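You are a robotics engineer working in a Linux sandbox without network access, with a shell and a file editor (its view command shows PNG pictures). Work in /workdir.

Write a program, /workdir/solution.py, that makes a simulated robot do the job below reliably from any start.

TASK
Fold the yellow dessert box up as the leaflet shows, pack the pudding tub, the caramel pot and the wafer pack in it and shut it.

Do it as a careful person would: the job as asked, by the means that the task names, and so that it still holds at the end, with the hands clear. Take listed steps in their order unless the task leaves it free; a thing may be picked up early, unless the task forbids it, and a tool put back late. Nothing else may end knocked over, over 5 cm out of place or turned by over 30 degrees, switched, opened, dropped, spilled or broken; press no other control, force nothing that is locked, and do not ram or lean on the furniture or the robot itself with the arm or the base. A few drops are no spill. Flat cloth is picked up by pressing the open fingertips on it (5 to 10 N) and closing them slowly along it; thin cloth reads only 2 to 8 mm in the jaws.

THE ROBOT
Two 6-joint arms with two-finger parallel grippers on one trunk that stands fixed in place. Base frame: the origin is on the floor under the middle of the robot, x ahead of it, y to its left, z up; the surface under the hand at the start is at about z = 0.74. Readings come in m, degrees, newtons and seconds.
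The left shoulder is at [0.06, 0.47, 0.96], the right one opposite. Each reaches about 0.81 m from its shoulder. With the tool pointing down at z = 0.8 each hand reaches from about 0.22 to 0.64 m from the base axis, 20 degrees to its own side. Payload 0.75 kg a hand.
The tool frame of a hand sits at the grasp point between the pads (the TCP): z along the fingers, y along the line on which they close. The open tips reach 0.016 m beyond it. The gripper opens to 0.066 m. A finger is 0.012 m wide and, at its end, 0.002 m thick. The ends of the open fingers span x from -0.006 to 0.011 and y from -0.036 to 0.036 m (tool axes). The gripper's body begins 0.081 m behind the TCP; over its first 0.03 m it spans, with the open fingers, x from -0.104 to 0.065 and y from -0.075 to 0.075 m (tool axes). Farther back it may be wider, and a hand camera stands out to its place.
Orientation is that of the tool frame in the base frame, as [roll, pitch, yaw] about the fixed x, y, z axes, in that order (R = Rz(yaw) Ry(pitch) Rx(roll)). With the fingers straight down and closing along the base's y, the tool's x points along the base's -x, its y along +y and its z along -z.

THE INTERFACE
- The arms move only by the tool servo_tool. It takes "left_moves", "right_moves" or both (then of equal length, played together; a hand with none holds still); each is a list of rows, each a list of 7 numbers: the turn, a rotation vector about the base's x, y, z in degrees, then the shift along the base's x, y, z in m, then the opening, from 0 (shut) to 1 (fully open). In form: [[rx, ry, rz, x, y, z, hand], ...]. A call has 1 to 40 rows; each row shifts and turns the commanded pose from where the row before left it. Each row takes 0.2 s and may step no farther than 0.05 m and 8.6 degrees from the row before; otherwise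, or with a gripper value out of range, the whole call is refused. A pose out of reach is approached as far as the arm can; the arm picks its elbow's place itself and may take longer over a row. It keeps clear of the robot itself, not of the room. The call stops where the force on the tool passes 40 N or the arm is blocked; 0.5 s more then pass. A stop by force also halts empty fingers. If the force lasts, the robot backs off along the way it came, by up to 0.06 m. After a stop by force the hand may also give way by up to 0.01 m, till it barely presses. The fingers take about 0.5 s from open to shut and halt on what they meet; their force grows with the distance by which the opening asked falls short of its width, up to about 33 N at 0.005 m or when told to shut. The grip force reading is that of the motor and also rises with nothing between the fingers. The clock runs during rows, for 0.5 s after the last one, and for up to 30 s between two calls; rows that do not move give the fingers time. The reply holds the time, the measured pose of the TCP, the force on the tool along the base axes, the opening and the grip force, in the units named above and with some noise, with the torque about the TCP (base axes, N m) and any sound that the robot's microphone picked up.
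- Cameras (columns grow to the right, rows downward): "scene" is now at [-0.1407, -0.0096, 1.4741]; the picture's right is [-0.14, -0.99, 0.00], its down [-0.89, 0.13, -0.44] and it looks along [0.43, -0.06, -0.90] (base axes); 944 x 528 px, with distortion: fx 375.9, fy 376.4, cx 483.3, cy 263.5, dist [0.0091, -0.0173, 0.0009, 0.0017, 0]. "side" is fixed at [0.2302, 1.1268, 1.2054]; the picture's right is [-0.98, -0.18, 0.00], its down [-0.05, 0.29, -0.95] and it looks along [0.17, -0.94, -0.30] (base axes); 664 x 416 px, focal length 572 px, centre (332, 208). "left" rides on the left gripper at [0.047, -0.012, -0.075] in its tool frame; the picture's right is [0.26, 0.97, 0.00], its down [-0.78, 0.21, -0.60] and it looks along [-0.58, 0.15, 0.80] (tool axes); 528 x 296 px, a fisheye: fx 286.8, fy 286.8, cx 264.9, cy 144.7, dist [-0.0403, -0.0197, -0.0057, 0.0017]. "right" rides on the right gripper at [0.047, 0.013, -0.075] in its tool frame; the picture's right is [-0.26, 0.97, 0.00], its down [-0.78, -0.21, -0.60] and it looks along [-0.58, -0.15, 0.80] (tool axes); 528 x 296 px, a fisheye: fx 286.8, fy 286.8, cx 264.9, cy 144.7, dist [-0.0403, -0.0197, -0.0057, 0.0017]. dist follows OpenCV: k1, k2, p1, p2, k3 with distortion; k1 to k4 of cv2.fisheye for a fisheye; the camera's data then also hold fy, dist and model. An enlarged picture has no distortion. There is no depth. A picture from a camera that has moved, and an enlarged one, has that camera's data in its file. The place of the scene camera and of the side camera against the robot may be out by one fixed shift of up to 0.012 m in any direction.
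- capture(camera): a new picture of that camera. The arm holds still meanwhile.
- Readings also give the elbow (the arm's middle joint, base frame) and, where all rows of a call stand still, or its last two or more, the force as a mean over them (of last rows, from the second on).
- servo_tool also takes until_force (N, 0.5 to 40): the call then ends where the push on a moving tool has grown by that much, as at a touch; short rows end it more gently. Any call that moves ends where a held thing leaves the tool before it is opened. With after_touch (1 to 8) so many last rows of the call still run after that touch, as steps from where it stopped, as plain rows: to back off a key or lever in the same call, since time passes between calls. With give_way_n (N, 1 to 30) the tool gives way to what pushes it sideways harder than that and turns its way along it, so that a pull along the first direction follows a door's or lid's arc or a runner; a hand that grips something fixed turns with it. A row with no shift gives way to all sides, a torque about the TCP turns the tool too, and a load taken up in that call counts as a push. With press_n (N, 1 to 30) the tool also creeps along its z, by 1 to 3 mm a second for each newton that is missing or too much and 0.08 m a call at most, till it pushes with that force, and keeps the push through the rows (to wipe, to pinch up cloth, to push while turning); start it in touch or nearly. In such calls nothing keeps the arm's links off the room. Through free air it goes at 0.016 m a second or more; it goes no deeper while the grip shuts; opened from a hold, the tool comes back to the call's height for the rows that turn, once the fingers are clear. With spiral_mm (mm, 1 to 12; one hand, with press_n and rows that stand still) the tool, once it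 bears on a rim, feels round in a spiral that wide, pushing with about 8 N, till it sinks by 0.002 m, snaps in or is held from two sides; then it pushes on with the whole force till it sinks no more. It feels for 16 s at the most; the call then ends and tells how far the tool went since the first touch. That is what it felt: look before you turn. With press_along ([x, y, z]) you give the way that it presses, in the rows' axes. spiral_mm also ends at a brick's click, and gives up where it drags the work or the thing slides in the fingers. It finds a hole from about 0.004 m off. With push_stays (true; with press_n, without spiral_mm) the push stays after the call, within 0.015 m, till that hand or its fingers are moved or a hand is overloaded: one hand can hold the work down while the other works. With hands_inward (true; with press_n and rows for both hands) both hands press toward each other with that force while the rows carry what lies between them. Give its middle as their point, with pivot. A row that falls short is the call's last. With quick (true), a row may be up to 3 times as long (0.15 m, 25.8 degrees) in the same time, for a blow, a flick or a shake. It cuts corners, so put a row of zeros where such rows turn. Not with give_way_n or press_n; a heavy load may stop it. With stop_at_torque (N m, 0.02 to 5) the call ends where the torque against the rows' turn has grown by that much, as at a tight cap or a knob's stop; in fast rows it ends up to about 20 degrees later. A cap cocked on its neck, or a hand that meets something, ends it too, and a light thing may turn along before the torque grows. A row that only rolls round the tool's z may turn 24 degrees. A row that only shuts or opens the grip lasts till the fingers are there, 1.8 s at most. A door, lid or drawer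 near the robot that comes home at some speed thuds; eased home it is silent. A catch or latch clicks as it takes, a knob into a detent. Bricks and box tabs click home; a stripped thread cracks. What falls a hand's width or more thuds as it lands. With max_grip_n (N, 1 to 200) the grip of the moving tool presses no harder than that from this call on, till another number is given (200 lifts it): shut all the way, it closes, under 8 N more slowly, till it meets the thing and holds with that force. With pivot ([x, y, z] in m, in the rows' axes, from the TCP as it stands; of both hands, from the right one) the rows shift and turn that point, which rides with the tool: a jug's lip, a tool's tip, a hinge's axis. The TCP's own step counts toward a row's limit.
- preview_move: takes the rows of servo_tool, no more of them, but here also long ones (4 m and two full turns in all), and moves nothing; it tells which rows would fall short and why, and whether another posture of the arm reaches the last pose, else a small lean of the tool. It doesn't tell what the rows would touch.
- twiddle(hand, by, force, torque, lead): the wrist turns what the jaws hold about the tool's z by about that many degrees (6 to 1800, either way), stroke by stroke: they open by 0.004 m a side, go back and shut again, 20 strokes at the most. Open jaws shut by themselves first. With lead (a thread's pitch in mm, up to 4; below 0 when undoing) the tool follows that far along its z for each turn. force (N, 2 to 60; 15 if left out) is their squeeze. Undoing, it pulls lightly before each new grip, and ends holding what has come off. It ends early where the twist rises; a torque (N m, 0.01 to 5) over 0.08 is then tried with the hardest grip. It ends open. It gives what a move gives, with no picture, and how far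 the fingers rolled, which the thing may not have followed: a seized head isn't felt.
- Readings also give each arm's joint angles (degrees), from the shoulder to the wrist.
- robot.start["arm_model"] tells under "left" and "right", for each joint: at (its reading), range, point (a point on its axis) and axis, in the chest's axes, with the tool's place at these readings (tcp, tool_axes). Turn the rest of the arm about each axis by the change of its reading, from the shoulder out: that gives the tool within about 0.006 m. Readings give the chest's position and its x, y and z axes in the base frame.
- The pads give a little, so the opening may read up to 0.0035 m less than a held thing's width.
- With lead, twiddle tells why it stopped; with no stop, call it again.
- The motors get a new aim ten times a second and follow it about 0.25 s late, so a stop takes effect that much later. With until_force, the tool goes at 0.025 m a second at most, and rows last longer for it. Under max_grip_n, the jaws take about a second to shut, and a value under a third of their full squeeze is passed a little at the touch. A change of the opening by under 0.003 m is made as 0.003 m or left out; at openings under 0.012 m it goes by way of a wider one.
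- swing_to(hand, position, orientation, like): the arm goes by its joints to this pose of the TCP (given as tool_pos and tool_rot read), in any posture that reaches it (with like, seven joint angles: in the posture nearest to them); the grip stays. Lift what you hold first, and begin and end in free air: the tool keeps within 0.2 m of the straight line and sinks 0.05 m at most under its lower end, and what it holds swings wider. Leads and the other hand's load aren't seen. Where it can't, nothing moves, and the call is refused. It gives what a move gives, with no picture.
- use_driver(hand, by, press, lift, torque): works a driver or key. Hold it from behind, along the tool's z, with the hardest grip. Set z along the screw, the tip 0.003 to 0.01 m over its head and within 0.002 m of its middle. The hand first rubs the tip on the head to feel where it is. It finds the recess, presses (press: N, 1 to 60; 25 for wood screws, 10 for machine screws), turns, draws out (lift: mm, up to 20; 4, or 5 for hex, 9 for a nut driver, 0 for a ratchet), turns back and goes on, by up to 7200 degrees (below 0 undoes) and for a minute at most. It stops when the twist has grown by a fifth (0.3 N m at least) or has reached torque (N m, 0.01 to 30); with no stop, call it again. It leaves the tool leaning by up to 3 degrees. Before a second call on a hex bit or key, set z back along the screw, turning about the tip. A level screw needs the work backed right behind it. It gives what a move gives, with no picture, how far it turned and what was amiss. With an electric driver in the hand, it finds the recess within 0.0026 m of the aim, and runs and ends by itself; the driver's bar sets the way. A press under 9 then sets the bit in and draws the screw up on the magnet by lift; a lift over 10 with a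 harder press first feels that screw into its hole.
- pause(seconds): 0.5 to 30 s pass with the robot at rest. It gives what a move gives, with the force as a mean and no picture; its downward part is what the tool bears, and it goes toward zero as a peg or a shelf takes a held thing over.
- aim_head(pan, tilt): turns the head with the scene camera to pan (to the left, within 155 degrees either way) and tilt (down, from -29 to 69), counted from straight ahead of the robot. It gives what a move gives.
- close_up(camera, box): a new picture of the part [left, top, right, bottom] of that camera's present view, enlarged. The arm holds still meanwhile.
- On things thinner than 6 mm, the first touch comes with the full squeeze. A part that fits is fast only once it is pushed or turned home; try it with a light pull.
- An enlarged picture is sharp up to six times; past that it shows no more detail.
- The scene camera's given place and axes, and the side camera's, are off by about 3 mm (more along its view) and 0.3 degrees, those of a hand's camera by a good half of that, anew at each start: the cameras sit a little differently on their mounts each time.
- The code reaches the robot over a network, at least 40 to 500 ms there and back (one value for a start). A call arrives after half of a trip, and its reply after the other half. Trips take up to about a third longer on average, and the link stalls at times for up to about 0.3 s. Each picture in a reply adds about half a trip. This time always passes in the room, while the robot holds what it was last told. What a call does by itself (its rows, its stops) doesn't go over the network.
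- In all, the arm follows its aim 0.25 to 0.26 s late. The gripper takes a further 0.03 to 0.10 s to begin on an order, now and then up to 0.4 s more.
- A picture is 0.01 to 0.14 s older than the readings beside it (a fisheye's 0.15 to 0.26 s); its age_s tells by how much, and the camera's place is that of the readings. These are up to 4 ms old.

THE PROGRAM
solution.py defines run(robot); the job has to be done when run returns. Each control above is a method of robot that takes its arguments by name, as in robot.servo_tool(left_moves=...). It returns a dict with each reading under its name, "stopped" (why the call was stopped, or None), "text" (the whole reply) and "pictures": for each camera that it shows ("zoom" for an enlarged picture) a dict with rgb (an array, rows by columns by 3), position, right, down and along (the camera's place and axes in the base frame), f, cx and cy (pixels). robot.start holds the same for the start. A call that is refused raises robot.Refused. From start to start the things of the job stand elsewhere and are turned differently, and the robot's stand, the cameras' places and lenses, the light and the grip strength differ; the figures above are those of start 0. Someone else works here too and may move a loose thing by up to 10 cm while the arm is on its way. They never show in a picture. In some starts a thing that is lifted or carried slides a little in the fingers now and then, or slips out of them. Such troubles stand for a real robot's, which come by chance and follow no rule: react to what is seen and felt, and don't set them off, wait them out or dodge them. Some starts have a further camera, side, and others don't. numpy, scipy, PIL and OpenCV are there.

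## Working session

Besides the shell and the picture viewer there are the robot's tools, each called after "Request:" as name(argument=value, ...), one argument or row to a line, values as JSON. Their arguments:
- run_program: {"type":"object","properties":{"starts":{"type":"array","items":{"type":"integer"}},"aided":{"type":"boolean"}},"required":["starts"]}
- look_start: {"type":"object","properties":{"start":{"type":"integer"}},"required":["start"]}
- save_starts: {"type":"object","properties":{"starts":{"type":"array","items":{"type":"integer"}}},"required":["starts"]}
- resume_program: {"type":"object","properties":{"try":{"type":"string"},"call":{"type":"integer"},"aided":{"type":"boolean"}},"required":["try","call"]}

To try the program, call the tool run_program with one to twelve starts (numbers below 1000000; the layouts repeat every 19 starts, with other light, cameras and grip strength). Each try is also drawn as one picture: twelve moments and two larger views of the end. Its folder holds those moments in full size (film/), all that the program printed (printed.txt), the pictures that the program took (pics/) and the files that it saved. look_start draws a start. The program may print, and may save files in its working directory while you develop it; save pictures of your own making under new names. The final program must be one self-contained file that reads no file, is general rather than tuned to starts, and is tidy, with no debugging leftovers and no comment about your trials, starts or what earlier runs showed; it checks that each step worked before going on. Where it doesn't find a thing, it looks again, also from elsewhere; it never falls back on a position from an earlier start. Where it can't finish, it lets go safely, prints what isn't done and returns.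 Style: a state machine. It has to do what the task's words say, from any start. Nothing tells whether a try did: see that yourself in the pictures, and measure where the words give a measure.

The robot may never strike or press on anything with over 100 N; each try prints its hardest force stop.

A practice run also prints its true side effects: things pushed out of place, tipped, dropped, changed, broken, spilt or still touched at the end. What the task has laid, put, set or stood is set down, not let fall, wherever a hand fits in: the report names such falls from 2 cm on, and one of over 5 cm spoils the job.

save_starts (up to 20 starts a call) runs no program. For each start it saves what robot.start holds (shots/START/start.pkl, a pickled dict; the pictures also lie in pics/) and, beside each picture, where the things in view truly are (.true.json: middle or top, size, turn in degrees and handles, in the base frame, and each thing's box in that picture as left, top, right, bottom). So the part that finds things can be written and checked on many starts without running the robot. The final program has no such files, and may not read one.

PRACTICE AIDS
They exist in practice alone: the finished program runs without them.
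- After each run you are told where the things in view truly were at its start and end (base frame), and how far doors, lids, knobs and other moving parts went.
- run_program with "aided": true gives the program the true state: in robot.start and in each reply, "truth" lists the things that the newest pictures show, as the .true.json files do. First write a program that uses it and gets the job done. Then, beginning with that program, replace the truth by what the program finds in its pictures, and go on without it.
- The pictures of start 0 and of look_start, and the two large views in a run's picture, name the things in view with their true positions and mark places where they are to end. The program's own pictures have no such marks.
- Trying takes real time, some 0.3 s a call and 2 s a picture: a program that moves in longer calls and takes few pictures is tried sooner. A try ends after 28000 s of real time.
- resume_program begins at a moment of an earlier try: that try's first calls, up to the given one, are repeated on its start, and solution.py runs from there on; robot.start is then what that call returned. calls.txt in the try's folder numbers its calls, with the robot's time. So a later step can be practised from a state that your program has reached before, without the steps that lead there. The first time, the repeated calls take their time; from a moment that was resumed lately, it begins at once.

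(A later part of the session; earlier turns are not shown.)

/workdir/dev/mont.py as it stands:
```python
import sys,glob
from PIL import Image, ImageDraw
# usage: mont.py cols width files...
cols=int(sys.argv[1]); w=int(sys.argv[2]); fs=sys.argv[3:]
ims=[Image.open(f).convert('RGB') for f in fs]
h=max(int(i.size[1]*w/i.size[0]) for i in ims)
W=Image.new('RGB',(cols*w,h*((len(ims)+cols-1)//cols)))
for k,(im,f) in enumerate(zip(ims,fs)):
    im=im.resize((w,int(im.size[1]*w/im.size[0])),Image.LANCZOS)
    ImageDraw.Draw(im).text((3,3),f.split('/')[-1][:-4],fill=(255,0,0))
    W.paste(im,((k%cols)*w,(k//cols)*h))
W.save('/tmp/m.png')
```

```bash
cd /workdir; md5sum solution.py dev/final_v9.txt; wc -l solution.py; ls runs/117_start244 runs/117_start244/pics | head -150; cat runs/117_start244/printed.txt
```

```text
9c9080f90063946a25296932bb5abb76  solution.py
9c9080f90063946a25296932bb5abb76  dev/final_v9.txt
2010 solution.py
runs/117_start244:
calls.txt
film
film.png
pics
printed.txt
solution.py

runs/117_start244/pics:
000_left.json
000_left.png
000_right.json
000_right.png
000_scene.json
000_scene.png
000_side.json
000_side.png
005_scene.json
005_scene.png
006_zoom.json
006_zoom.png
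009_left.json
009_left.png
011_left.json
011_left.png
014_left.json
014_left.png
016_left.json
016_left.png
019_left.json
019_left.png
021_left.json
021_left.png
024_left.json
024_left.png
026_left.json
026_left.png
031_right.json
031_right.png
033_right.json
033_right.png
036_right.json
036_right.png
038_right.json
038_right.png
041_right.json
041_right.png
043_right.json
043_right.png
046_right.json
046_right.png
048_right.json
048_right.png
051_scene.json
051_scene.png
052_zoom.json
052_zoom.png
053_zoom.json
053_zoom.png
056_left.json
056_left.png
059_left.json
059_left.png
074_zoom.json
074_zoom.png
075_zoom.json
075_zoom.png
078_left.json
078_left.png
084_left.json
084_left.png
098_zoom.json
098_zoom.png
099_zoom.json
099_zoom.png
102_left.json
102_left.png
108_left.json
108_left.png
125_zoom.json
125_zoom.png
126_zoom.json
126_zoom.png
133_zoom.json
133_zoom.png
134_zoom.json
134_zoom.png
135_zoom.json
135_zoom.png
137_left.json
137_left.png
140_left.json
140_left.png
142_left.json
142_left.png
144_left.json
144_left.png
147_left.json
147_left.png
149_left.json
149_left.png
151_left.json
151_left.png
153_left.json
153_left.png
157_right.json
157_right.png
159_right.json
159_right.png
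162_right.json
162_right.png
164_right.json
164_right.png
166_right.json
166_right.png
168_right.json
168_right.png
171_right.json
171_right.png
173_right.json
173_right.png
175_scene.json
175_scene.png
176_zoom.json
176_zoom.png
188_zoom.json
188_zoom.png
203_zoom.json
203_zoom.png
219_zoom.json
219_zoom.png
235_zoom.json
235_zoom.png
243_zoom.json
243_zoom.png
244_zoom.json
244_zoom.png
260_zoom.json
260_zoom.png
261_zoom.json
261_zoom.png
268_zoom.json
268_zoom.png
283_zoom.json
283_zoom.png
284_zoom.json
284_zoom.png
310_zoom.json
310_zoom.png
316_zoom.json
Not done: pack and all that follows (6 tries to pack the wafer pack were not enough).
```

```bash
cd /workdir/dev; cat carry.py
```

```text
# ---- Carrying ----

# The places in the tray (u, v) in the order of packing. They leave the front of the tray free for the flap to swing into.
# To keep the fingers off what is there already, the hand is twisted by some degrees, or the last mm are slid from the front.
Slot = collections.namedtuple('Slot', 'middle twist slide')
SLOTS = {'pudding tub': Slot((-51, -4), 0, 0), 'caramel pot': Slot((-2, -24), -25, 0), 'wafer pack': Slot((47, -10), 0, 16)}


def slot_pose(name, box, flip=1):
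    """Where a thing is set down in the tray, and the tool's axes for that."""
    slot = SLOTS[name]
    R = leaning(box.along(0, flip), box.along(-1, 0), 8) if GOODS[name].round else leaning(box.along(-flip, 0), box.along(0, 1), 10)
    return box.at(slot.middle[0], slot.middle[1] + slot.slide, 3), turn(Z, slot.twist) @ R


def hand_points(gap):
    """Points on the fingers and on the body of a hand, in its tool frame."""
    fingers = [(0.0025 + x * min(0.0055 + 0.34 * d, 0.027), s * (gap / 2 + y * min(0.002 + 0.37 * d, 0.021)), 0.016 - d)
               for d in np.arange(0, 0.09, 0.006) for x in (-1, -0.5, 0, 0.5, 1) for y in (0, 1) for s in (-1, 1)]
    blocks = (((-0.03, 0.035), (-0.075, 0.075), (-0.102, -0.081)), ((-0.104, -0.03), (-0.024, 0.024), (-0.15, -0.095)),
              ((0.035, 0.065), (-0.03, 0.03), (-0.1, -0.066)))
    body = [p for block in blocks for p in itertools.product(*(np.linspace(a, b, int((b - a) / 0.012) + 2) for a, b in block))]
    return np.array(fingers + body)


class Transfer:
    """Moving one of the three things with the left hand."""

    def __init__(self, rig, name, place=None):
        self.rig, self.arm, self.name = rig, rig.left, name
        self.solid, self.place = GOODS[name], place or rig.goods[name]
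        others = [GOODS[other].surface(place) for other, place in rig.goods.items() if other != name]
        self.obstacles = np.vstack([rig.box.surface(), *others])
        self.tree = cKDTree(self.obstacles)
        stance, self.lift = self.solid.stance(self.place.lying)
        self.righting = turn(Z, self.place.yaw) @ stance.T @ turn(Z, -self.place.yaw)
        self.hands = {gap: hand_points(gap) for gap in (min(self.solid.width + more, FULL_GAP) for more in (0.026, 0.014))}
        self.grip_point = tip() - 0.006 * Z * self.place.lying
        self.grip_height = self.solid.height / 2 if self.place.lying else 0.009

    def taking(self, R, foot=None, **more):
        foot = self.place.foot if foot is None else foot
        return at(foot + (self.lift if self.place.lying else self.grip_height) * Z, R, self.grip_point, **more)

    def putting(self, R, foot, **more):
        return at(foot + self.grip_height * Z, R, self.grip_point, **more)

    def clearance(self, pose, gap):
        """How far, up to 0.012 m, the hand keeps from the box and the other things; 0 if it meets the board or the robot."""
        points = self.hands[gap] @ pose['R'].T + pose['p']
        ground = np.where(points[:, 0] < 0.205, 0.845, self.rig.floor(points, 0.006))
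        return min(self.tree.query(points[points[:, 2] > ground + 0.012], distance_upper_bound=0.012)[0].min(), 0.012,
                   0.012 * ((points[:, 2] - ground).min() > 0.002))

    def joints(self, pose, near=None):
        """The joint angles for a pose if it is well within reach, else None."""
        chain = self.arm.chain
        if chain.slack(pose['p'], pose['R']) < 0.008:
            return None
        q, miss = chain.posture(pose['p'], pose['R']) if near is None else chain.solve(pose['p'], pose['R'], near, 100)
        return q if miss < 1e-4 and abs(q[5]) < 2.9 and abs(q[3]) < 1.6 and 0.35 < q[4] < 2.1 else None

    def grasps(self, choices):
        """Of the choices (cost, tool axes, anything), those that the hand has room and reach for, the best first."""
        choices = [(cost + 600 * max(0.04 - self.arm.chain.slack(**self.taking(R)), 0), R, more) for cost, R, more in choices]
        rated = [(cost + 4000 * (0.012 - room) + 500 * (FULL_GAP - gap), R, gap, more) for cost, R, more in choices for gap in self.hands
                 if (room := self.clearance(self.taking(R), gap)) > 0.004]
        for _, R, gap, more in sorted(rated, key=lambda r: r[0]):
            if (q := self.joints(self.taking(R))) is not None:
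                yield R, gap, q, more

    def spots(self):
        """Free places on the board or the table beyond the room that the folding takes, the nearest first."""
        rig, radius = self.rig, self.solid.radius
        spots = level_grid(np.arange(0.29, 0.56, 0.01), np.arange(rig.room() + radius + 0.012, 0.42, 0.01), 0).reshape(-1, 3)
        spots[:, 2], local = rig.floor(spots), rig.on_board(spots)
        outside = (np.abs(local) - BOARD_HALF).max(1)
        firm = (outside < -radius - 0.005) | ((local[:, 1] > BOARD_HALF[1] + 0.055) & (np.abs(local[:, 0]) < BOARD_HALF[0] - 0.02))
        free = cKDTree(self.obstacles[:, :2]).query(spots[:, :2])[0]
        brink = rig.table_end - local[:, 1]
        cost = np.linalg.norm(spots - self.place.foot, axis=1) + 0.03 * (outside > 0)
        cost += 3 * np.maximum(radius + 0.04 - free, 0) + 10 * np.maximum(radius + 0.02 - brink, 0)
        good = firm & (brink > 0.033) & (free > radius + 0.02)
        return spots[good][cost[good].argsort()]

    def ways_aside(self):
        """Ways to stand the thing on a free spot: the tool's axes and gap to take it with, the spot, and the axes there."""
        yaw, choices = self.place.yaw, []
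        for closing in range(0, 360, 15) if self.solid.round and not self.place.lying else (yaw + 90, yaw - 90):
            for lean in (45, 38, 52) if self.place.lying else (0, 12, -12, 24, -24, 34, -34, 45, -45):
                towards = turn(Z, yaw if self.place.lying else closing + 90) @ X
                choices.append((abs(lean - 45 * self.place.lying), leaning(turn(Z, closing) @ X, towards, lean), None))
        spots = self.spots()
        for R, gap, q, _ in itertools.islice(self.grasps(choices), 6):
            for spot, swivel in itertools.product(np.vstack([spots[:5], spots[5:150:5]]), (0, -30, 30, -60, 60, -90, 90)):
                end = self.putting(turn(Z, swivel) @ self.righting @ R, spot)
                if self.clearance(end, min(self.hands)) > 0.01 and self.joints(end, q) is not None:
                    yield R, gap, spot, end['R']

    def way_in(self, box):
        """The best such way to stand the thing in its place in a tray, or None."""
        choices = []
        for flip in 1, -1:
            foot, R = slot_pose(self.name, box, flip)
            if not self.place.lying and self.joints(self.putting(R, foot)) is not None:
                swivels = range(-90, 91, 15) if self.solid.round else [(self.place.yaw - box.yaw) % 180 + k for k in (-270, -90, 90)]
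                choices += [(abs(swivel) / 10 + 3 * (flip < 0), turn(Z, swivel) @ R, R) for swivel in swivels if abs(swivel) < 150]
        return next(((R, gap, foot, R_end) for R, gap, q, R_end in self.grasps(choices)
                     if self.joints(self.putting(R_end, foot), q) is not None), None)

    def after(self, R, _, foot, R_end):
        """How the thing stands at the end of a way."""
        return self.place._replace(foot=foot, lying=False, yaw=self.place.yaw + np.degrees(log_rot(R_end @ R.T)[2]))

    def set_aside(self):
        """Stand the thing on a free spot, at best on one from which it can be packed; False if there is no way to."""
        ways, tray = list(itertools.islice(self.ways_aside(), 60)), self.rig.packing_station()
        if ways:
            self.move(*next((way for way in ways if Transfer(self.rig, self.name, self.after(*way)).way_in(tray)), ways[0]))
        return bool(ways)

    def pack(self):
        """Stand the thing in its place in the tray; False if there is no way to."""
        if way := self.way_in(self.rig.box):
            self.move(*way, self.rig.box.along(0, -SLOTS[self.name].slide / 1000))
        return bool(way)

    def move(self, R, gap, foot, R_end, slide=0 * Z):
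        """Take the thing, stand it at a place and slide it on; or put it back if the way there is barred."""
        arm = self.arm
        self.take(R, gap)
        origin, R = self.place.foot, arm.R
        try:
            self.carry(origin, foot, R_end)
        except Setback:
            if self.holds():
                self.carry(arm.p + arm.R @ self.grip_point - self.grip_height * Z, origin, R)
            raise
        else:
            if slide.any():
                self.slide(slide)
        finally:
            self.release(-0.03 * arm.R[:, 2])
        self.rig.goods[self.name] = self.after(R, gap, foot + slide, R_end)

    def holds(self):
        return self.solid.width - 0.013 < self.rig.gap(self.arm) < self.solid.width + 0.004

    def take(self, R, gap):
        """Come down over the thing in stages, looking at it until the fingertips are just above it, and take it by its sides."""
        rig, arm = self.rig, self.arm
        over = self.height_near(self.place.foot, self.place.foot[2] + self.lift + self.solid.radius) - self.place.foot[2] + 0.015
        rig.go(arm, self.taking(R, self.place.foot + over * Z + 0.012 * R[:, 0], gap=FULL_GAP), height=0.12, wait=4)
        seen = rig.find_again(rig.hand_picture(arm), self.name, 0.012, 0.42)
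        if not seen or np.linalg.norm(seen.foot - self.place.foot) > 0.012:
            self.lose()
        if not self.solid.round:
            R = turn(Z, (seen.yaw - self.place.yaw + 90) % 180 - 90) @ R
        self.place = seen
        rig.move(arm, self.taking(R, seen.foot + (over - 0.012) * Z, gap=gap))
        rig.settle(arm)
        rig.move(arm, self.taking(R, seen.foot + (self.solid.height + (0.01 if seen.lying else 0.003)) * Z), step=0.012, wait=2)
        self.check_between_fingers()
        rig.move(arm, self.taking(R), step=0.012)
        rig.settle(arm, within=0.0015)
        self.grip()

    def check_between_fingers(self):
        """From so near, only part of a thing may show. If it is missed and then found unmoved, that is not heeded a second time."""
        rig, arm, foot = self.rig, self.arm, self.place.foot
        seen = rig.find_again(rig.hand_picture(arm), self.name, 0.012, 0.5 * self.place.score)
        between = seen and abs((seen.foot - foot) @ arm.R[:, 1]) < 0.006
        if not between and all(np.linalg.norm(foot - other) > 0.005 for other in rig.missed_at):
            rig.missed_at.append(foot)
            self.lose()

    def lose(self):
        """Forget the thing's place, so that it is looked for anew."""
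        del self.rig.goods[self.name]
        raise Setback(f'the {self.name} is no longer where it was')

    def height_near(self, point, least):
        """The top of what stands round a place."""
        near = np.linalg.norm((self.obstacles - point)[:, :2], axis=1) < self.solid.radius + 0.035
        return self.obstacles[near, 2].max(initial=least)

    def carry(self, start, end, R_end):
        """Carry the thing low, but so high over what stands in the way that it may slip a little, and set it down."""
        rig, arm, R = self.rig, self.arm, self.arm.R
        if not self.holds():
            raise Setback(f'the fingers missed the {self.name}')
        shares, swivel = np.linspace(0, 1, int(np.linalg.norm(end - start) / 0.02) + 2), log_rot(R_end @ R.T)
        feet = start + shares[:, None] * (end - start)
        heights = [self.height_near(foot, rig.floor(foot, 0.06) - 0.01) + (0.04 if self.place.lying else 0.03) for foot in feet]
        feet[:, 2] = [max(heights[max(i - 1, 0):i + 2]) for i in range(len(feet))]
        rig.move(arm, *[self.putting(exp_rot(swivel * t) @ R, foot) for t, foot in zip(shares, feet)], step=0.022)
        rig.settle(arm)
        rig.move(arm, self.putting(R_end, end - 0.001 * Z), step=0.01, wait=1)
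        rig.settle(arm, within=0.002, tries=2)

    def slide(self, way):
        """Take the thing anew by its trailing end and slide it over the floor, till the fingers are back where they were."""
        rig, arm = self.rig, self.arm
        self.release(-way)
        rig.settle(arm, within=0.002, tries=2)
        self.grip()
        rig.move(arm, dict(p=arm.p + way), step=0.004, wait=1)
        rig.settle(arm, within=0.002, tries=2)

    def grip(self):
        self.rig.move(self.arm, dict(gap=0, rows=1), wait=4, max_grip_n=5)
        self.arm.load = self.name

    def release(self, way):
        """Open the fingers a little and move them some way."""
        self.arm.load = None
        self.rig.move(self.arm, dict(gap=self.solid.width + 0.009, rows=1), dict(rows=4), dict(p=self.arm.p + way, step=0.012))
```

```bash
cd /workdir/dev; cat job.py
```

```text
# ---- Job ----

class GiveUp(Exception):
    """A step has failed too often."""


SIDES = [('side', NEAR), ('side', FAR)]
FRONT_EARS = [('front ear', FAR), ('front ear', NEAR)]
BACK_EARS = [('back ear', FAR), ('back ear', NEAR)]
WINGS = [('wing', NEAR), ('wing', FAR)]


class Job(Eyes):
    """The state machine. A state judges by the last look whether its step is done, and then returns the next state.
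    Otherwise it acts and returns nothing: the hands let go, the robot looks, and the same state judges again."""

    NEED_ROOM = 'overhang', 'bring_front_near', 'fold_front_ears', 'raise_front_wall', 'bring_tray_near'

    def __init__(self, robot):
        super().__init__(robot)
        self.state, self.interrupted = 'survey', None
        self.tries, self.reviewed = collections.Counter(), False

    def work(self):
        try:
            while self.state != 'done':
                self.step()
            print('The box is folded, packed and shut.')
        except GiveUp as reason:
            print(f'Not done: {self.state.replace("_", " ")} and all that follows ({reason}).')
            with contextlib.suppress(Setback):
                self.withdraw()

    def step(self):
        """Run the present state once. After a setback, or a picture that makes no sense, it is run again on a new look."""
        try:
            if not self.reviewed:
                self.review()
            if self.state in self.NEED_ROOM and self.in_the_way():
                self.state, self.interrupted = 'clear_space', self.state
            self.reviewed = False
            following = getattr(self, self.state)()
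            if following:
                self.state, self.reviewed = following, True
        except (Setback, ValueError, IndexError, cv2.error) as setback:
            print(f'{self.state}: {setback}')
            self.attempt('recover', 25)

    def attempt(self, what, limit=4):
        """Count a try at something, and tell how many went before it."""
        self.tries[what] += 1
        if self.tries[what] > limit:
            raise GiveUp(f'{limit} tries to {what} were not enough')
        return self.tries[what] - 1

    def withdraw(self):
        with contextlib.suppress(Setback):
            let_go(self, self.left, self.right)
        park(self, self.left, self.right)

    def review(self):
        """Take the hands away and see how things stand."""
        self.withdraw()
        if self.board:
            self.look_at_box()
            if self.state in ('survey', 'clear_space', 'pack', *self.NEED_ROOM):
                self.look_at_goods()

    def slack_creases(self, creases, least):
        """Those of the creases that are bent by less than they should be."""
        return [crease for crease in creases if self.box.bends[crease] < least]

    def middle(self, y):
        """The x of the board's middle line at a y."""
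        return self.board.foot[0] - np.tan(np.radians(self.board.yaw)) * (y - self.board.foot[1])

    def overhanging(self):
        """The side that can be reached from below when it sticks out over the board's edge."""
        return NEAR if self.middle(-0.075) > 0.426 else FAR

    def is_at(self, goal, dx, dy, turned=5):
        return abs(self.box.x - goal.x) < dx and abs(self.box.y - goal.y) < dy and abs(self.box.yaw - goal.yaw) < turned

    def station(self, x, y):
        """The box at a working place, but farther off if the board is, and then farther left to stay in the left hand's reach."""
        farther = max(self.middle(y) - 0.465, 0)
        return Box(x + farther, y + 0.9 * farther, 0, self.box.bends)

    def edge_station(self):
        """The blank with one side out over the board's edge."""
        middle = self.middle(-0.075)
        x = np.clip(0.405, middle - 0.058, middle - 0.04) if self.overhanging() == NEAR else np.clip(0.445, middle + 0.042, middle + 0.05)
        return Box(x, -0.075 - 1.2 * max(x - 0.405, 0), self.board.yaw, self.box.bends)

    def front_station(self):
        """The blank at the place where the left hand reaches all of its front."""
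        return self.station(0.4, -0.022)

    def back_station(self):
        """The box at the place where the right hand reaches all of its lid."""
        return Box(max(0.41, self.middle(-0.07) - 0.08), -0.067, 1, self.box.bends)

    def slack_in(self, tray):
        """How much farther than the places in a tray the left hand could reach."""
        return min(self.left.chain.slack(**at(foot + 0.009 * Z, R)) for foot, R in (slot_pose(name, tray) for name in SLOTS))

    def packing_station(self):
        """The tray at the place where the left hand reaches all of its inside."""
        tray = self.station(0.39, -0.005)
        return Box(tray.x, tray.y + max(0.024 - self.slack_in(tray), 0), tray.yaw, tray.bends)

    def room(self):
        """The y up to which the folding takes room."""
        return self.front_station().y + 0.21

    def in_the_way(self):
        return [name for name, place in self.goods.items()
                if GOODS[name].surface(place)[:, 1].min() < self.room() and not self.is_in_tray(place)]

    def overhangs(self, roughly=False):
        """Whether the blank is at the board's edge; the more tries that has taken, the less exact it has to be."""
        ease = max(self.tries['slide the blank over the edge'] / 3, 1) + roughly
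        far_enough = abs(self.on_board(self.box.at(0, 0))[0]) > (0.031 if roughly else 0.034)
        return far_enough and self.is_at(self.edge_station(), 0.007 * ease, 0.014 * ease, 3 * ease)

    def is_rolled(self):
        return self.box.bends['front'] > 76 and self.box.bends['rim'] + self.box.bends['inner'] > 150

    def is_in_tray(self, place):
        return self.box.bends['rim'] > 45 and (np.abs(self.box.measure(place.foot)[:2]) < (90, 66)).all()

    def is_packed(self, name):
        place = self.goods[name]
        extent = np.abs(self.box.measure(GOODS[name].surface(place))[:, :2]).max(0)
        off = np.linalg.norm(self.box.measure(place.foot)[:2] - SLOTS[name].middle)
        return not place.lying and (extent < (84, 52)).all() and off < 12

    def is_tucked(self):
        """Only a flap that is behind the front wall holds the lid this low."""
        return self.box.bends['back'] > 78 and self.box.bends['back'] + self.box.bends['lid'] > 160

    def set_aside(self, names):
        """Set one of these things aside, or else one that stands close to them. If there is no way to, they are looked for anew."""
        distance = {name: np.linalg.norm(place.foot - self.goods[names[0]].foot) for name, place in self.goods.items()}
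        close = [name for name in sorted(distance, key=distance.get) if name not in names and distance[name] < 0.12]
        if not any(Transfer(self, name).set_aside() for name in names + close):
            del self.goods[names[0]]
            raise Setback(f'there is no way to take the {names[0]}')

    def slide_blank(self, goal):
        """Slide the blank by its base, or turn it by its lid if it is mainly askew."""
        if self.is_at(goal, 0.02, 0.025, 90) and abs(self.box.yaw - goal.yaw) > 3:
            drag(self, Box(self.box.x, self.box.y, goal.yaw, self.box.bends), -190)
        else:
            drag(self, goal, -10)

    # The states, in their order.

    def survey(self):
        if self.board:
            return 'clear_space'
        self.attempt('find the box')
        self.search_blank()
        self.calibrate()
        self.look_at_board()

    def clear_space(self):
        """The three things must not stand where the blank is slid and folded."""
        if not self.in_the_way():
            return self.interrupted or 'overhang'
        self.attempt('clear space', 12)
        self.set_aside(sorted(self.in_the_way(), key=lambda name: -self.goods[name].foot[1]))

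    def overhang(self):
        """Flat card cannot be taken off the board, so one side is slid out over the board's edge."""
        if self.overhangs():
            return 'calibrate_again'
        self.attempt('slide the blank over the edge', 9)
        self.slide_blank(self.edge_station())

    def calibrate_again(self):
        """The blank now lies where the hands will work, which is where their errors matter most.
        If that fails twice, the first calibration stands."""
        if self.loose:
            return 'prime_side'
        if self.attempt('calibrate') < 2:
            self.calibrate()
        self.look_at_board()
        self.loose = list(SIDES)

    def prime_side(self):
        s = -self.overhanging()
        if self.box.bends['side', s] > 5:
            return 'fold_sides'
        if not self.overhangs(roughly=True):
            return 'overhang'
        prime_side(self, s, 38 + 5 * self.attempt('bend a side up'))

    def fold_sides(self):
        self.loose = SIDES + FRONT_EARS + BACK_EARS
        sides = self.slack_creases(SIDES, 66)
        if not sides:
            return 'fold_back_ears'
        s = self.overhanging() if len(sides) > 1 else sides[0][1]
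        if s == self.overhanging() and self.box.bends['side', s] < 5 and not self.overhangs(roughly=True):
            return 'overhang'
        more = 3 * self.attempt(f'fold side {s}')
        hold(self, self.left, -20, 40, 28)
        fold_side(self, s, (10 if s == NEAR else 15) + more)

    def fold_back_ears(self):
        if not (ears := self.slack_creases(BACK_EARS, 64)):
            return 'bring_front_near'
        self.attempt('fold the back ears')
        hold(self, self.left, -20, 40, 28)
        for ear in ears:
            fold_ear(self, self.right, ear, 15, 3)

    def bring_front_near(self):
        goal, ease = self.front_station(), max(self.tries['slide the blank to the left'] / 3, 1)
        if self.is_at(goal, 0.008 * ease, 0.01 * ease, 5 * ease):
            return 'fold_front_ears'
        self.attempt('slide the blank to the left', 6)
        self.slide_blank(goal)

    def fold_front_ears(self):
        if not (ears := self.slack_creases(FRONT_EARS, 64)):
            return 'stand_far_side'
        squeeze = 2 + self.attempt('fold the front ears')
        hold(self, self.right, 0, -38, 26, towards=(0, -1))
        for ear in ears:
            fold_ear(self, self.left, ear, 22 if ear[1] == FAR else 15, squeeze)

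    def stand_far_side(self):
        """A side that leans out would let its ear jam the inner wall."""
        if self.box.bends['side', FAR] > 72 or self.tries['stand the far side up']:
            return 'raise_front_wall'
        self.attempt('stand the far side up')
        hold(self, self.right, 0, -38, 26, towards=(0, -1))
        grip_side(self, self.left, FAR, 25)

    def raise_front_wall(self):
        self.loose = SIDES + FRONT_EARS + BACK_EARS + ['front', 'rim', 'inner']
        if self.box.bends['front'] > 28:
            return 'roll_front_wall'
        self.attempt('raise the front wall')
        raise_front(self)

    def roll_front_wall(self):
        """A wall that stands rolled is pinched once more unless both tabs have been heard to click."""
        if self.is_rolled() and (self.heard.count('click') > 1 or self.tries['pinch the wall again']):
            return 'seat_tabs'
        if self.left.chain.slack(**at(self.box.at(28, 54), leaning(Y))) < 0.008 and self.tries['slide the blank within reach'] < 4:
            self.attempt('slide the blank within reach')
            return drag(self, self.front_station(), -10)
        if self.is_rolled():
            self.attempt('pinch the wall again')
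        else:
            self.attempt('roll the inner wall', 6)
            self.heard = ''
        roll_front(self)

    def seat_tabs(self):
        """The rim is pressed level, and once more and harder unless both tabs have been heard to click."""
        if not self.is_rolled():
            return 'roll_front_wall'
        if self.tries['seat the tabs'] >= (1 if self.heard.count('click') > 1 else 2):
            self.box.bends.update({'front': 90, 'rim': 85, 'inner': 95, **dict.fromkeys(SIDES + FRONT_EARS, 90)})
            self.loose = BACK_EARS + ['back', 'lid']
            return 'bring_back_near'
        press_rim(self, 20, 15 + 6 * self.attempt('seat the tabs'))

    def bring_back_near(self):
        if self.is_at(self.back_station(), 0.012, 0.015, 4):
            return 'fold_wings' if self.box.bends['back'] + max(self.box.bends['lid'], 0) > 18 else 'square_back_ears'
        self.attempt('slide the tray to the right', 12)
        slide_tray(self, self.back_station())

    def square_back_ears(self):
        """An ear that stands out over the back wall would jam it."""
        ears = self.slack_creases(BACK_EARS, 87)
        if not ears or self.tries['square the back ears'] > self.tries['raise the back wall']:
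            return 'raise_back_wall'
        self.attempt('square the back ears', 5)
        press_rim(self, 35, 15)
        for ear in ears:
            fold_ear(self, self.right, ear, 15, 4)

    def raise_back_wall(self):
        if self.box.bends['back'] > 18:
            return 'bring_back_near'
        if self.slack_creases(BACK_EARS, 87) and self.tries['square the back ears'] <= self.tries['raise the back wall']:
            return 'square_back_ears'
        self.attempt('raise the back wall')
        raise_back(self)

    def fold_wings(self):
        self.loose = ['back', 'lid', 'flap', *WINGS]
        if not (wings := self.slack_creases(WINGS, 80)):
            return 'fold_flap'
        if not self.is_at(self.back_station(), 0.015, 0.025):
            return 'bring_back_near'
        s = wings[0][1]
        tried = self.attempt(f'fold wing {s}', 7)
        hold(self, self.left, 0, -12, 22, towards=(0, 1), force=22, gap=0.06)
        if self.box.bends['wing', s] < 40:
            turn_wing(self, s)
        else:
            pinch_wing(self, s, 2 + 3 * min(tried, 3))

    def fold_flap(self):
        if self.box.bends['flap'] > 46:
            return 'bring_tray_near'
        fold_flap(self, 112 + 5 * self.attempt('fold the flap'))

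    def bring_tray_near(self):
        if self.is_at(self.packing_station(), 0.01, 0.01, 6) and self.slack_in(self.box) > 0.012:
            return 'pack'
        self.attempt('slide the tray to the left', 9)
        slide_tray(self, self.packing_station())

    def pack(self):
        for name in SLOTS:
            if name not in self.goods:
                raise Setback(f'the {name} is nowhere to be seen')
            if not self.is_packed(name):
                if not self.is_at(self.packing_station(), 0.018, 0.018, 8) or self.slack_in(self.box) < 0.009:
                    return 'bring_tray_near'
                self.attempt(f'pack the {name}', 6)
                if not Transfer(self, name).pack():
                    self.set_aside([name])
                return None
        return 'shut_lid'

    def shut_lid(self):
        self.loose = ['back', 'lid', 'flap']
        if self.is_tucked():
            return 'press_lid_home'
        if not self.is_at(self.packing_station(), 0.02, 0.02, 8) and self.box.bends['back'] + self.box.bends['lid'] < 100:
            self.attempt('slide the tray back')
            return slide_tray(self, self.packing_station())
        self.attempt('shut the lid')
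        press_rim(self, 35, 10)
        raise_lid(self)
        self.move(self.left, dict(force=0 * Z, rows=2), dict(p=self.left.p + 0.04 * Y + 0.025 * Z))
        park(self, self.left)
        self.look_at_box()
        if self.box.bends['back'] < 80 or (self.pose(self.right)[0] - self.right.p)[2] > 0.012:
            raise Setback('the fingers did not get astride of the lid')
        tuck_flap(self)
        press_lid(self, 15)

    def press_lid_home(self):
        if not self.is_tucked():
            return 'shut_lid'
        if lid_is_flush(self.close_up(self.box.corners()), self.box):
            return 'done'
        press_lid(self, min(15 + 3 * self.attempt('press the lid home', 8), 24))


def run(robot):
    Job(robot).work()
```

```bash
cd /workdir; ls runs/117_start244/pics/*.png | sed 's/.*\///' | tr '\n' ' '; echo; tail -60 runs/117_start244/calls.txt | cut -c1-160
```

```text
000_left.png 000_right.png 000_scene.png 000_side.png 005_scene.png 006_zoom.png 009_left.png 011_left.png 014_left.png 016_left.png 019_left.png 021_left.png 024_left.png 026_left.png 031_right.png 033_right.png 036_right.png 038_right.png 041_right.png 043_right.png 046_right.png 048_right.png 051_scene.png 052_zoom.png 053_zoom.png 056_left.png 059_left.png 074_zoom.png 075_zoom.png 078_left.png 084_left.png 098_zoom.png 099_zoom.png 102_left.png 108_left.png 125_zoom.png 126_zoom.png 133_zoom.png 134_zoom.png 135_zoom.png 137_left.png 140_left.png 142_left.png 144_left.png 147_left.png 149_left.png 151_left.png 153_left.png 157_right.png 159_right.png 162_right.png 164_right.png 166_right.png 168_right.png 171_right.png 173_right.png 175_scene.png 176_zoom.png 188_zoom.png 203_zoom.png 219_zoom.png 235_zoom.png 243_zoom.png 244_zoom.png 260_zoom.png 261_zoom.png 268_zoom.png 283_zoom.png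 284_zoom.png 310_zoom.png 316_zoom.png 323_zoom.png 344_zoom.png 360_zoom.png 371_zoom.png 383_zoom.png 392_zoom.png 403_zoom.png 413_zoom.png 419_zoom.png 420_zoom.png 422_left.png 429_left.png 441_zoom.png 442_zoom.png 444_left.png 447_left.png 461_zoom.png 462_zoom.png 464_left.png 470_left.png 491_zoom.png 492_zoom.png 494_left.png 499_left.png 514_zoom.png 515_zoom.png 517_left.png 521_left.png 530_zoom.png 531_zoom.png 533_left.png 540_left.png 555_zoom.png 556_zoom.png 558_left.png 562_left.png 575_zoom.png 576_zoom.png 578_left.png 584_left.png 599_zoom.png 600_zoom.png 602_left.png 607_left.png 620_zoom.png 621_zoom.png 623_left.png 629_left.png 641_zoom.png 642_zoom.png 644_left.png 648_left.png 658_zoom.png 659_zoom.png 661_left.png 667_left.png 683_zoom.png 684_zoom.png 686_left.png 692_left.png 708_zoom.png 709_zoom.png 
592 1290.5 s servo_tool
593 1294.5 s servo_tool
594 1298.7 s servo_tool
595 1299.7 s servo_tool
596 1300.7 s servo_tool
597 1303.0 s servo_tool
598 1305.6 s servo_tool
599 1307.4 s servo_tool
600 1311.4 s servo_tool
601 1311.5 s close_up
602 1314.3 s close_up
603 1322.5 s servo_tool
604 1322.5 s capture
605 1323.6 s servo_tool
606 1324.6 s servo_tool
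607 1325.6 s servo_tool
608 1326.6 s servo_tool
609 1327.9 s servo_tool
610 1328.0 s capture
611 1329.5 s servo_tool
612 1330.4 s servo_tool
613 1331.4 s servo_tool
614 1332.4 s servo_tool
615 1336.2 s servo_tool
616 1340.8 s servo_tool
617 1341.7 s servo_tool
618 1342.7 s servo_tool
619 1343.7 s servo_tool
620 1345.3 s servo_tool
621 1346.2 s servo_tool
622 1348.8 s servo_tool
623 1350.6 s servo_tool
624 1357.4 s servo_tool
625 1357.5 s close_up
626 1359.9 s close_up
627 1364.4 s servo_tool
628 1364.5 s capture
629 1365.5 s servo_tool
630 1366.5 s servo_tool
631 1367.5 s servo_tool
632 1368.5 s servo_tool
633 1369.8 s servo_tool
634 1369.9 s capture
635 1371.4 s servo_tool
636 1372.3 s servo_tool
637 1373.3 s servo_tool
638 1374.3 s servo_tool
639 1378.1 s servo_tool
640 1382.3 s servo_tool
641 1383.2 s servo_tool
642 1384.2 s servo_tool
643 1385.2 s servo_tool
644 1387.5 s servo_tool
645 1388.5 s servo_tool
646 1389.5 s servo_tool
647 1392.1 s servo_tool
648 1394.0 s servo_tool
649 1398.0 s servo_tool
650 1398.0 s close_up
651 1400.5 s close_up
```

```bash
cd /workdir/dev; cat eyes.py
```

```text
# ---- Looking ----

class Eyes(Rig):
    """The robot with what it knows of the things in front of it."""

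    def __init__(self, robot):
        super().__init__(robot)
        self.calibration, self.scene = Calibration(), None
        self.box, self.board, self.table_end, self.goods = None, None, None, {}
        self.loose = []  # the creases that may have moved since the last look
        self.missed_at = []  # the places where a thing was missed just before it was to be taken

    def picture(self, camera):
        return View(self.call('capture', camera=camera)['pictures'][camera])

    def hand_picture(self, arm):
        view = self.picture(arm.name)
        view.joints = self.joints(arm) - arm.offset
        return view.moved(*arm.camera(view.joints, arm.errors))

    def close_up(self, points, corrected=True):
        """An enlarged picture from the scene camera that shows all these points."""
        error = self.calibration.errors('scene')
        pixels = self.scene.nudged(error).project(points)
        part = np.r_[np.maximum(pixels.min(0) - 8, 0), np.minimum(pixels.max(0) + 8, self.scene.size)]
        view = View(self.call('close_up', camera='scene', box=part.tolist())['pictures']['zoom'])
        return view.nudged(error) if corrected else view

    def search_blank(self):
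        """Turn the head until it shows the flat blank."""
        for pan, tilt in (0, 54), (-25, 50), (25, 50), (0, 40):
            self.call('aim_head', pan=pan, tilt=tilt)
            self.scene = self.picture('scene')
            self.box = find_blank(self.scene)
            if self.box:
                return
        raise Setback('the flat box is nowhere to be seen')

    def calibrate(self):
        """Let all three cameras look at the flat blank, and learn from it where they and the hands truly are."""
        shots = [(None, self.close_up(self.box.corners(), corrected=False))]
        for arm in self.left, self.right:
            for pose in viewpoints(arm, self.box, View(self.robot.start['pictures'][arm.name])):
                self.go(arm, pose, wait=6)
                shots.append((arm, self.hand_picture(arm)))
            park(self, arm)
        self.box = self.calibration.refine(self.box, shots)
        for arm in self.left, self.right:
            arm.correct(self.calibration.errors(arm.name))

    def look_at_board(self):
        """Find the board, and how far beyond its left end the table goes."""
        self.scene = self.picture('scene')
        view = self.scene.nudged(self.calibration.errors('scene'))
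        xs, ys = self.box.x + np.arange(-0.12, 0.12, 0.008), self.box.y + np.arange(-0.3, 0.2, 0.008)
        board = find_solid(view, BOARD, xs, ys, np.arange(-8, 9, 2), level(TABLE_TOP))
        if board.score < 0.5:
            raise Setback('the board is not to be seen')
        self.board, beyond, R = board, BOARD_HALF[1] + np.arange(0.045, 0.3, 0.004), turn(Z, board.yaw)
        points = level_grid(np.arange(-0.15, 0.15, 0.005), beyond, 0) @ R.T + board.foot
        edge = np.percentile(edge_strength(view, edge_field(view, 1.5), points, R[:, 0]), 40, axis=0)
        self.table_end = beyond[np.argmax(edge > min(0.3, 0.8 * edge.max()))]

    def on_board(self, xy):
        """A place along the board's own axes."""
        return (xy[..., :2] - self.board.foot[:2]) @ turn(Z, self.board.yaw)[:2, :2]

    def floor(self, xy, margin=0):
        """The height of what lies under a place, with the board taken larger by a margin."""
        return np.where((np.abs(self.on_board(xy)) < BOARD_HALF + margin).all(-1), BOARD_TOP, TABLE_TOP)

    def look_at_box(self):
        """Measure where the box is and how far its loose creases are bent."""
        for margin in 0.01, 0.04, 0.1:
            corners = self.box.corners()
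            view = self.close_up(np.vstack([corners + margin * d for d in (X, -X, Y, -Y)]))
            self.box, misfit = fit_box(view, self.box, self.loose)
            if misfit[0] < 0.03 and view.sees(view.project(self.box.corners())).all():
                return
        if misfit[0] > 0.07:
            raise Setback('the box does not look as it should')

    def find(self, view, name, xs, ys, floor, lying=False):
        solid = GOODS[name]
        yaws = np.arange(0, 360, 30) if lying else [0] if solid.round else np.arange(0, 180, 15)
        return find_solid(view, solid, xs, ys, yaws, floor, lying)

    def find_again(self, view, name, reach=0.016, needed=0.6):
        """A thing near the place where it was seen last, or None."""
        last, span = self.goods[name], np.arange(-reach, reach + 0.001, 0.004)
        place = self.find(view, name, last.foot[0] + span, last.foot[1] + span, level(last.foot[2]), last.lying)
        return place if place.score > min(needed, 0.85 * last.score) else None

    def find_anywhere(self, view, name, xs, ys):
        """A thing in the tray, whose walls hide some of it, or around it, standing or lying; or None."""
        def floor(xy):
            height = self.floor(xy, 0.002)
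            return np.where(height == self.floor(xy, GOODS[name].width / 2 - 0.006), height, np.nan)

        areas, found = [(xs, ys, floor, 0.6, 0)], [(0, None)]
        if self.box.bends['rim'] > 45:
            inside = self.box.x + np.arange(-0.072, 0.073, 0.004), self.box.y + np.arange(-0.048, 0.045, 0.004)
            areas.append((*inside, level(BOARD_TOP + 0.003), 0.42, 0.1))
        for *area, needed, hidden in areas:
            place = self.find(view, name, *area)
            if GOODS[name].round and place.score < 0.68:
                place = max(place, self.find(view, name, *area, lying=True), key=lambda p: p.score - 0.08 * p.lying)
            if place.score > needed:
                found.append((place.score + hidden, place))
        return max(found, key=lambda f: f[0])[1]

    def look_at_goods(self):
        """Find the three things, with the left hand's camera if the scene camera doesn't show one."""
        x, y, _ = self.board.foot
        xs, ys = np.arange(x - 0.22, x + 0.22, 0.004), np.arange(self.box.y - 0.07, y + self.table_end, 0.004)
        view = self.close_up(np.vstack([level_grid(xs[[0, -1]], ys[[0, -1]], z).reshape(-1, 3) for z in (TABLE_TOP, BOARD_TOP + 0.04)]))
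        found = {name: name in self.goods and self.find_again(view, name) or self.find_anywhere(view, name, xs, ys) for name in GOODS}
        for y in np.linspace(max(self.box.y + 0.05, 0), ys[-1] - 0.05, 3):
            if all(found.values()):
                break
            self.go(self.left, dict(p=np.array([0.4, y, 0.97]), R=leaning(-X, Y, 37)), wait=6)
            view = self.hand_picture(self.left)
            found = {name: place or self.find_anywhere(view, name, xs, ys) for name, place in found.items()}
        park(self, self.left)
        self.goods = {name: place for name, place in found.items() if place}
```

```bash
cd /workdir/dev; P=../runs/117_start244/pics; python mont.py 4 450 $P/461_zoom.png $P/491_zoom.png $P/514_zoom.png $P/530_zoom.png $P/555_zoom.png $P/575_zoom.png $P/599_zoom.png $P/620_zoom.png $P/641_zoom.png $P/658_zoom.png $P/683_zoom.png $P/708_zoom.png
```

```text
(no output)
```

View /tmp/m.png

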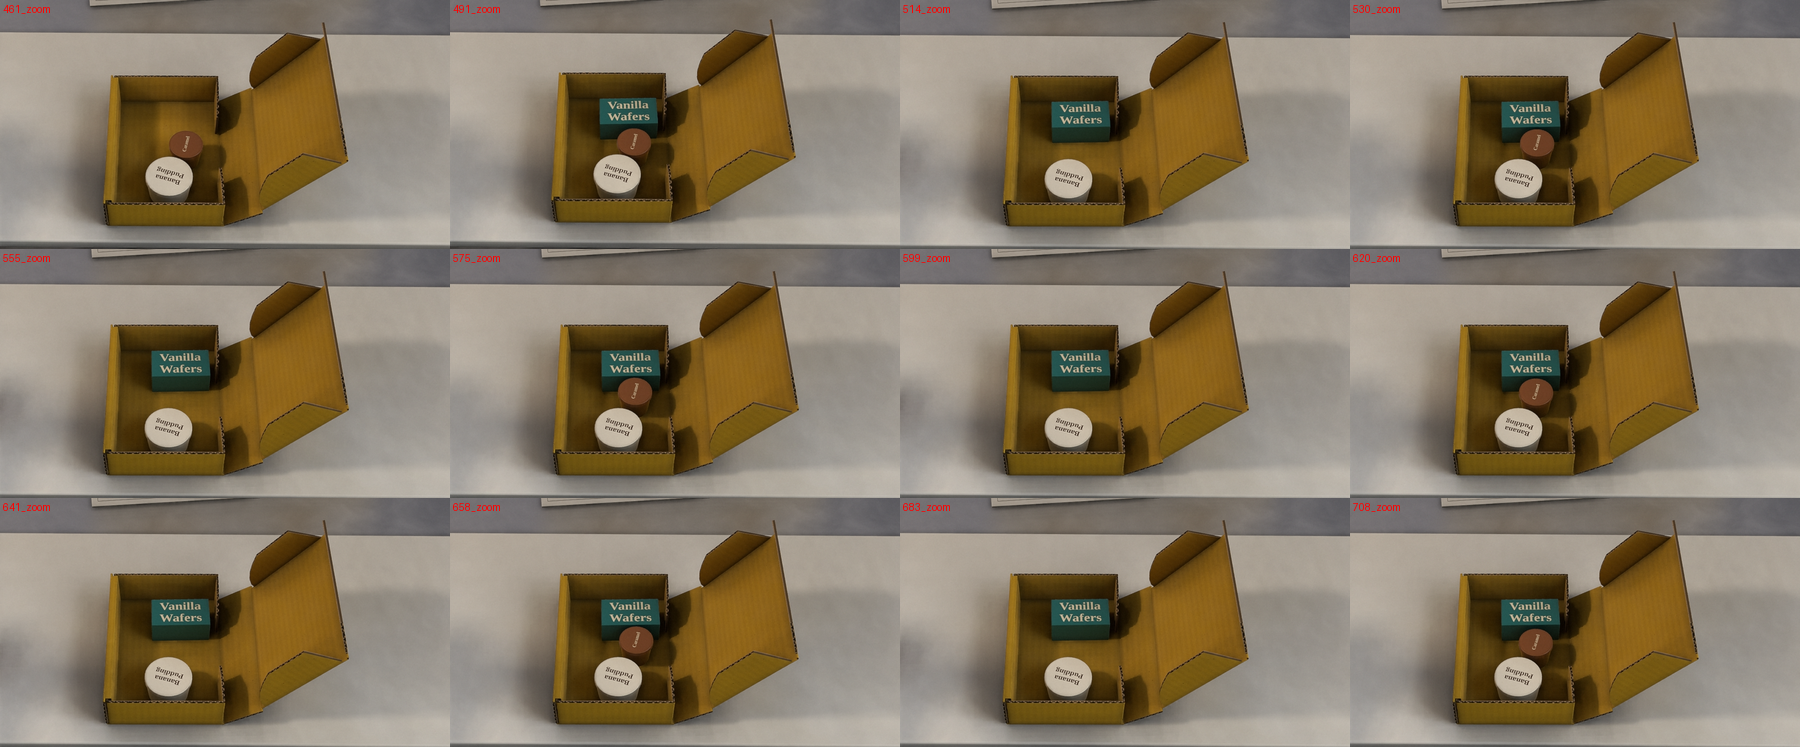

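```bash
cd /workdir/dev; P=../runs/117_start244/pics; python mont.py 2 800 $P/462_zoom.png $P/464_left.png $P/470_left.png $P/492_zoom.png; cat an81.py; grep -n "GOODS =" -A6 model.py vision.py core.py
```

```text
# pairs of hand looks (first, low) from unaided runs, with the nominal camera pose
import sys, json, glob, os, pickle
sys.path.insert(0,'/workdir')
from solution import *
def view(f):
    d=json.load(open(f[:-4]+'.json')); d['rgb']=cv2.imread(f)[...,::-1]; return View(d)
pairs=[]
for run in sorted(glob.glob('/workdir/runs/115_*')):
    fs=sorted(glob.glob(run+'/pics/*.png'))
    for i in range(1,len(fs)-2):
        if fs[i-1].endswith('zoom.png') and fs[i].endswith('left.png') and fs[i+1].endswith('left.png') and fs[i+2].endswith('zoom.png'):
            a,b=view(fs[i]),view(fs[i+1])
            mount=np.array([[0.26,0.97,0],[-0.78,0.21,-0.6],[-0.58,0.15,0.8]]).T
            R=b.R@mount.T; tipp=b.p+R@(np.array([0.0025,0,0.016])-[0.047,-0.0124,-0.0755])
            best=None
            for name,solid in GOODS.items():
                for dz in (-0.012,-0.006,0,0.006,0.012):
                    span=np.arange(-0.016,0.017,0.004); z=tipp[2]-0.009-solid.height-0.003+dz
                    if dz: continue
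                    p=find_solid(a,solid,tipp[0]+span,tipp[1]+span,[0] if solid.round else np.arange(0,180,15),level(z))
                    if best is None or p.score>best[1].score: best=name,p
            pairs.append((run[-3:],fs[i],fs[i+1],best[0],tuple(best[1])))
pickle.dump(pairs,open('pairs81.pkl','wb'))
for run,fa,fb,name,p in pairs:
    p=Place(*p); solid=GOODS[name]; span=np.arange(-0.012,0.013,0.004)
    q=find_solid(view(fb),solid,p.foot[0]+span,p.foot[1]+span,[0] if solid.round else np.arange(0,180,15),level(p.foot[2]))
    print(run,os.path.basename(fb),name[:3],'%.2f %.2f'%(p.score,q.score),np.round((q.foot-p.foot)[:2]*1000,1))
vision.py:282:GOODS = {'wafer pack': Solid(oblong(0.07, 0.04, 10), 1, 0.032, is_teal),
vision.py-283-         'caramel pot': Solid(ring(0.02), 0.77, 0.033, is_brown),
vision.py-284-         'pudding tub': Solid(ring(0.027), 0.82, 0.033, is_pale)}
vision.py-285-Place = collections.namedtuple('Place', 'foot yaw lying score')
vision.py-286-
vision.py-287-
vision.py-288-def level(height):
```

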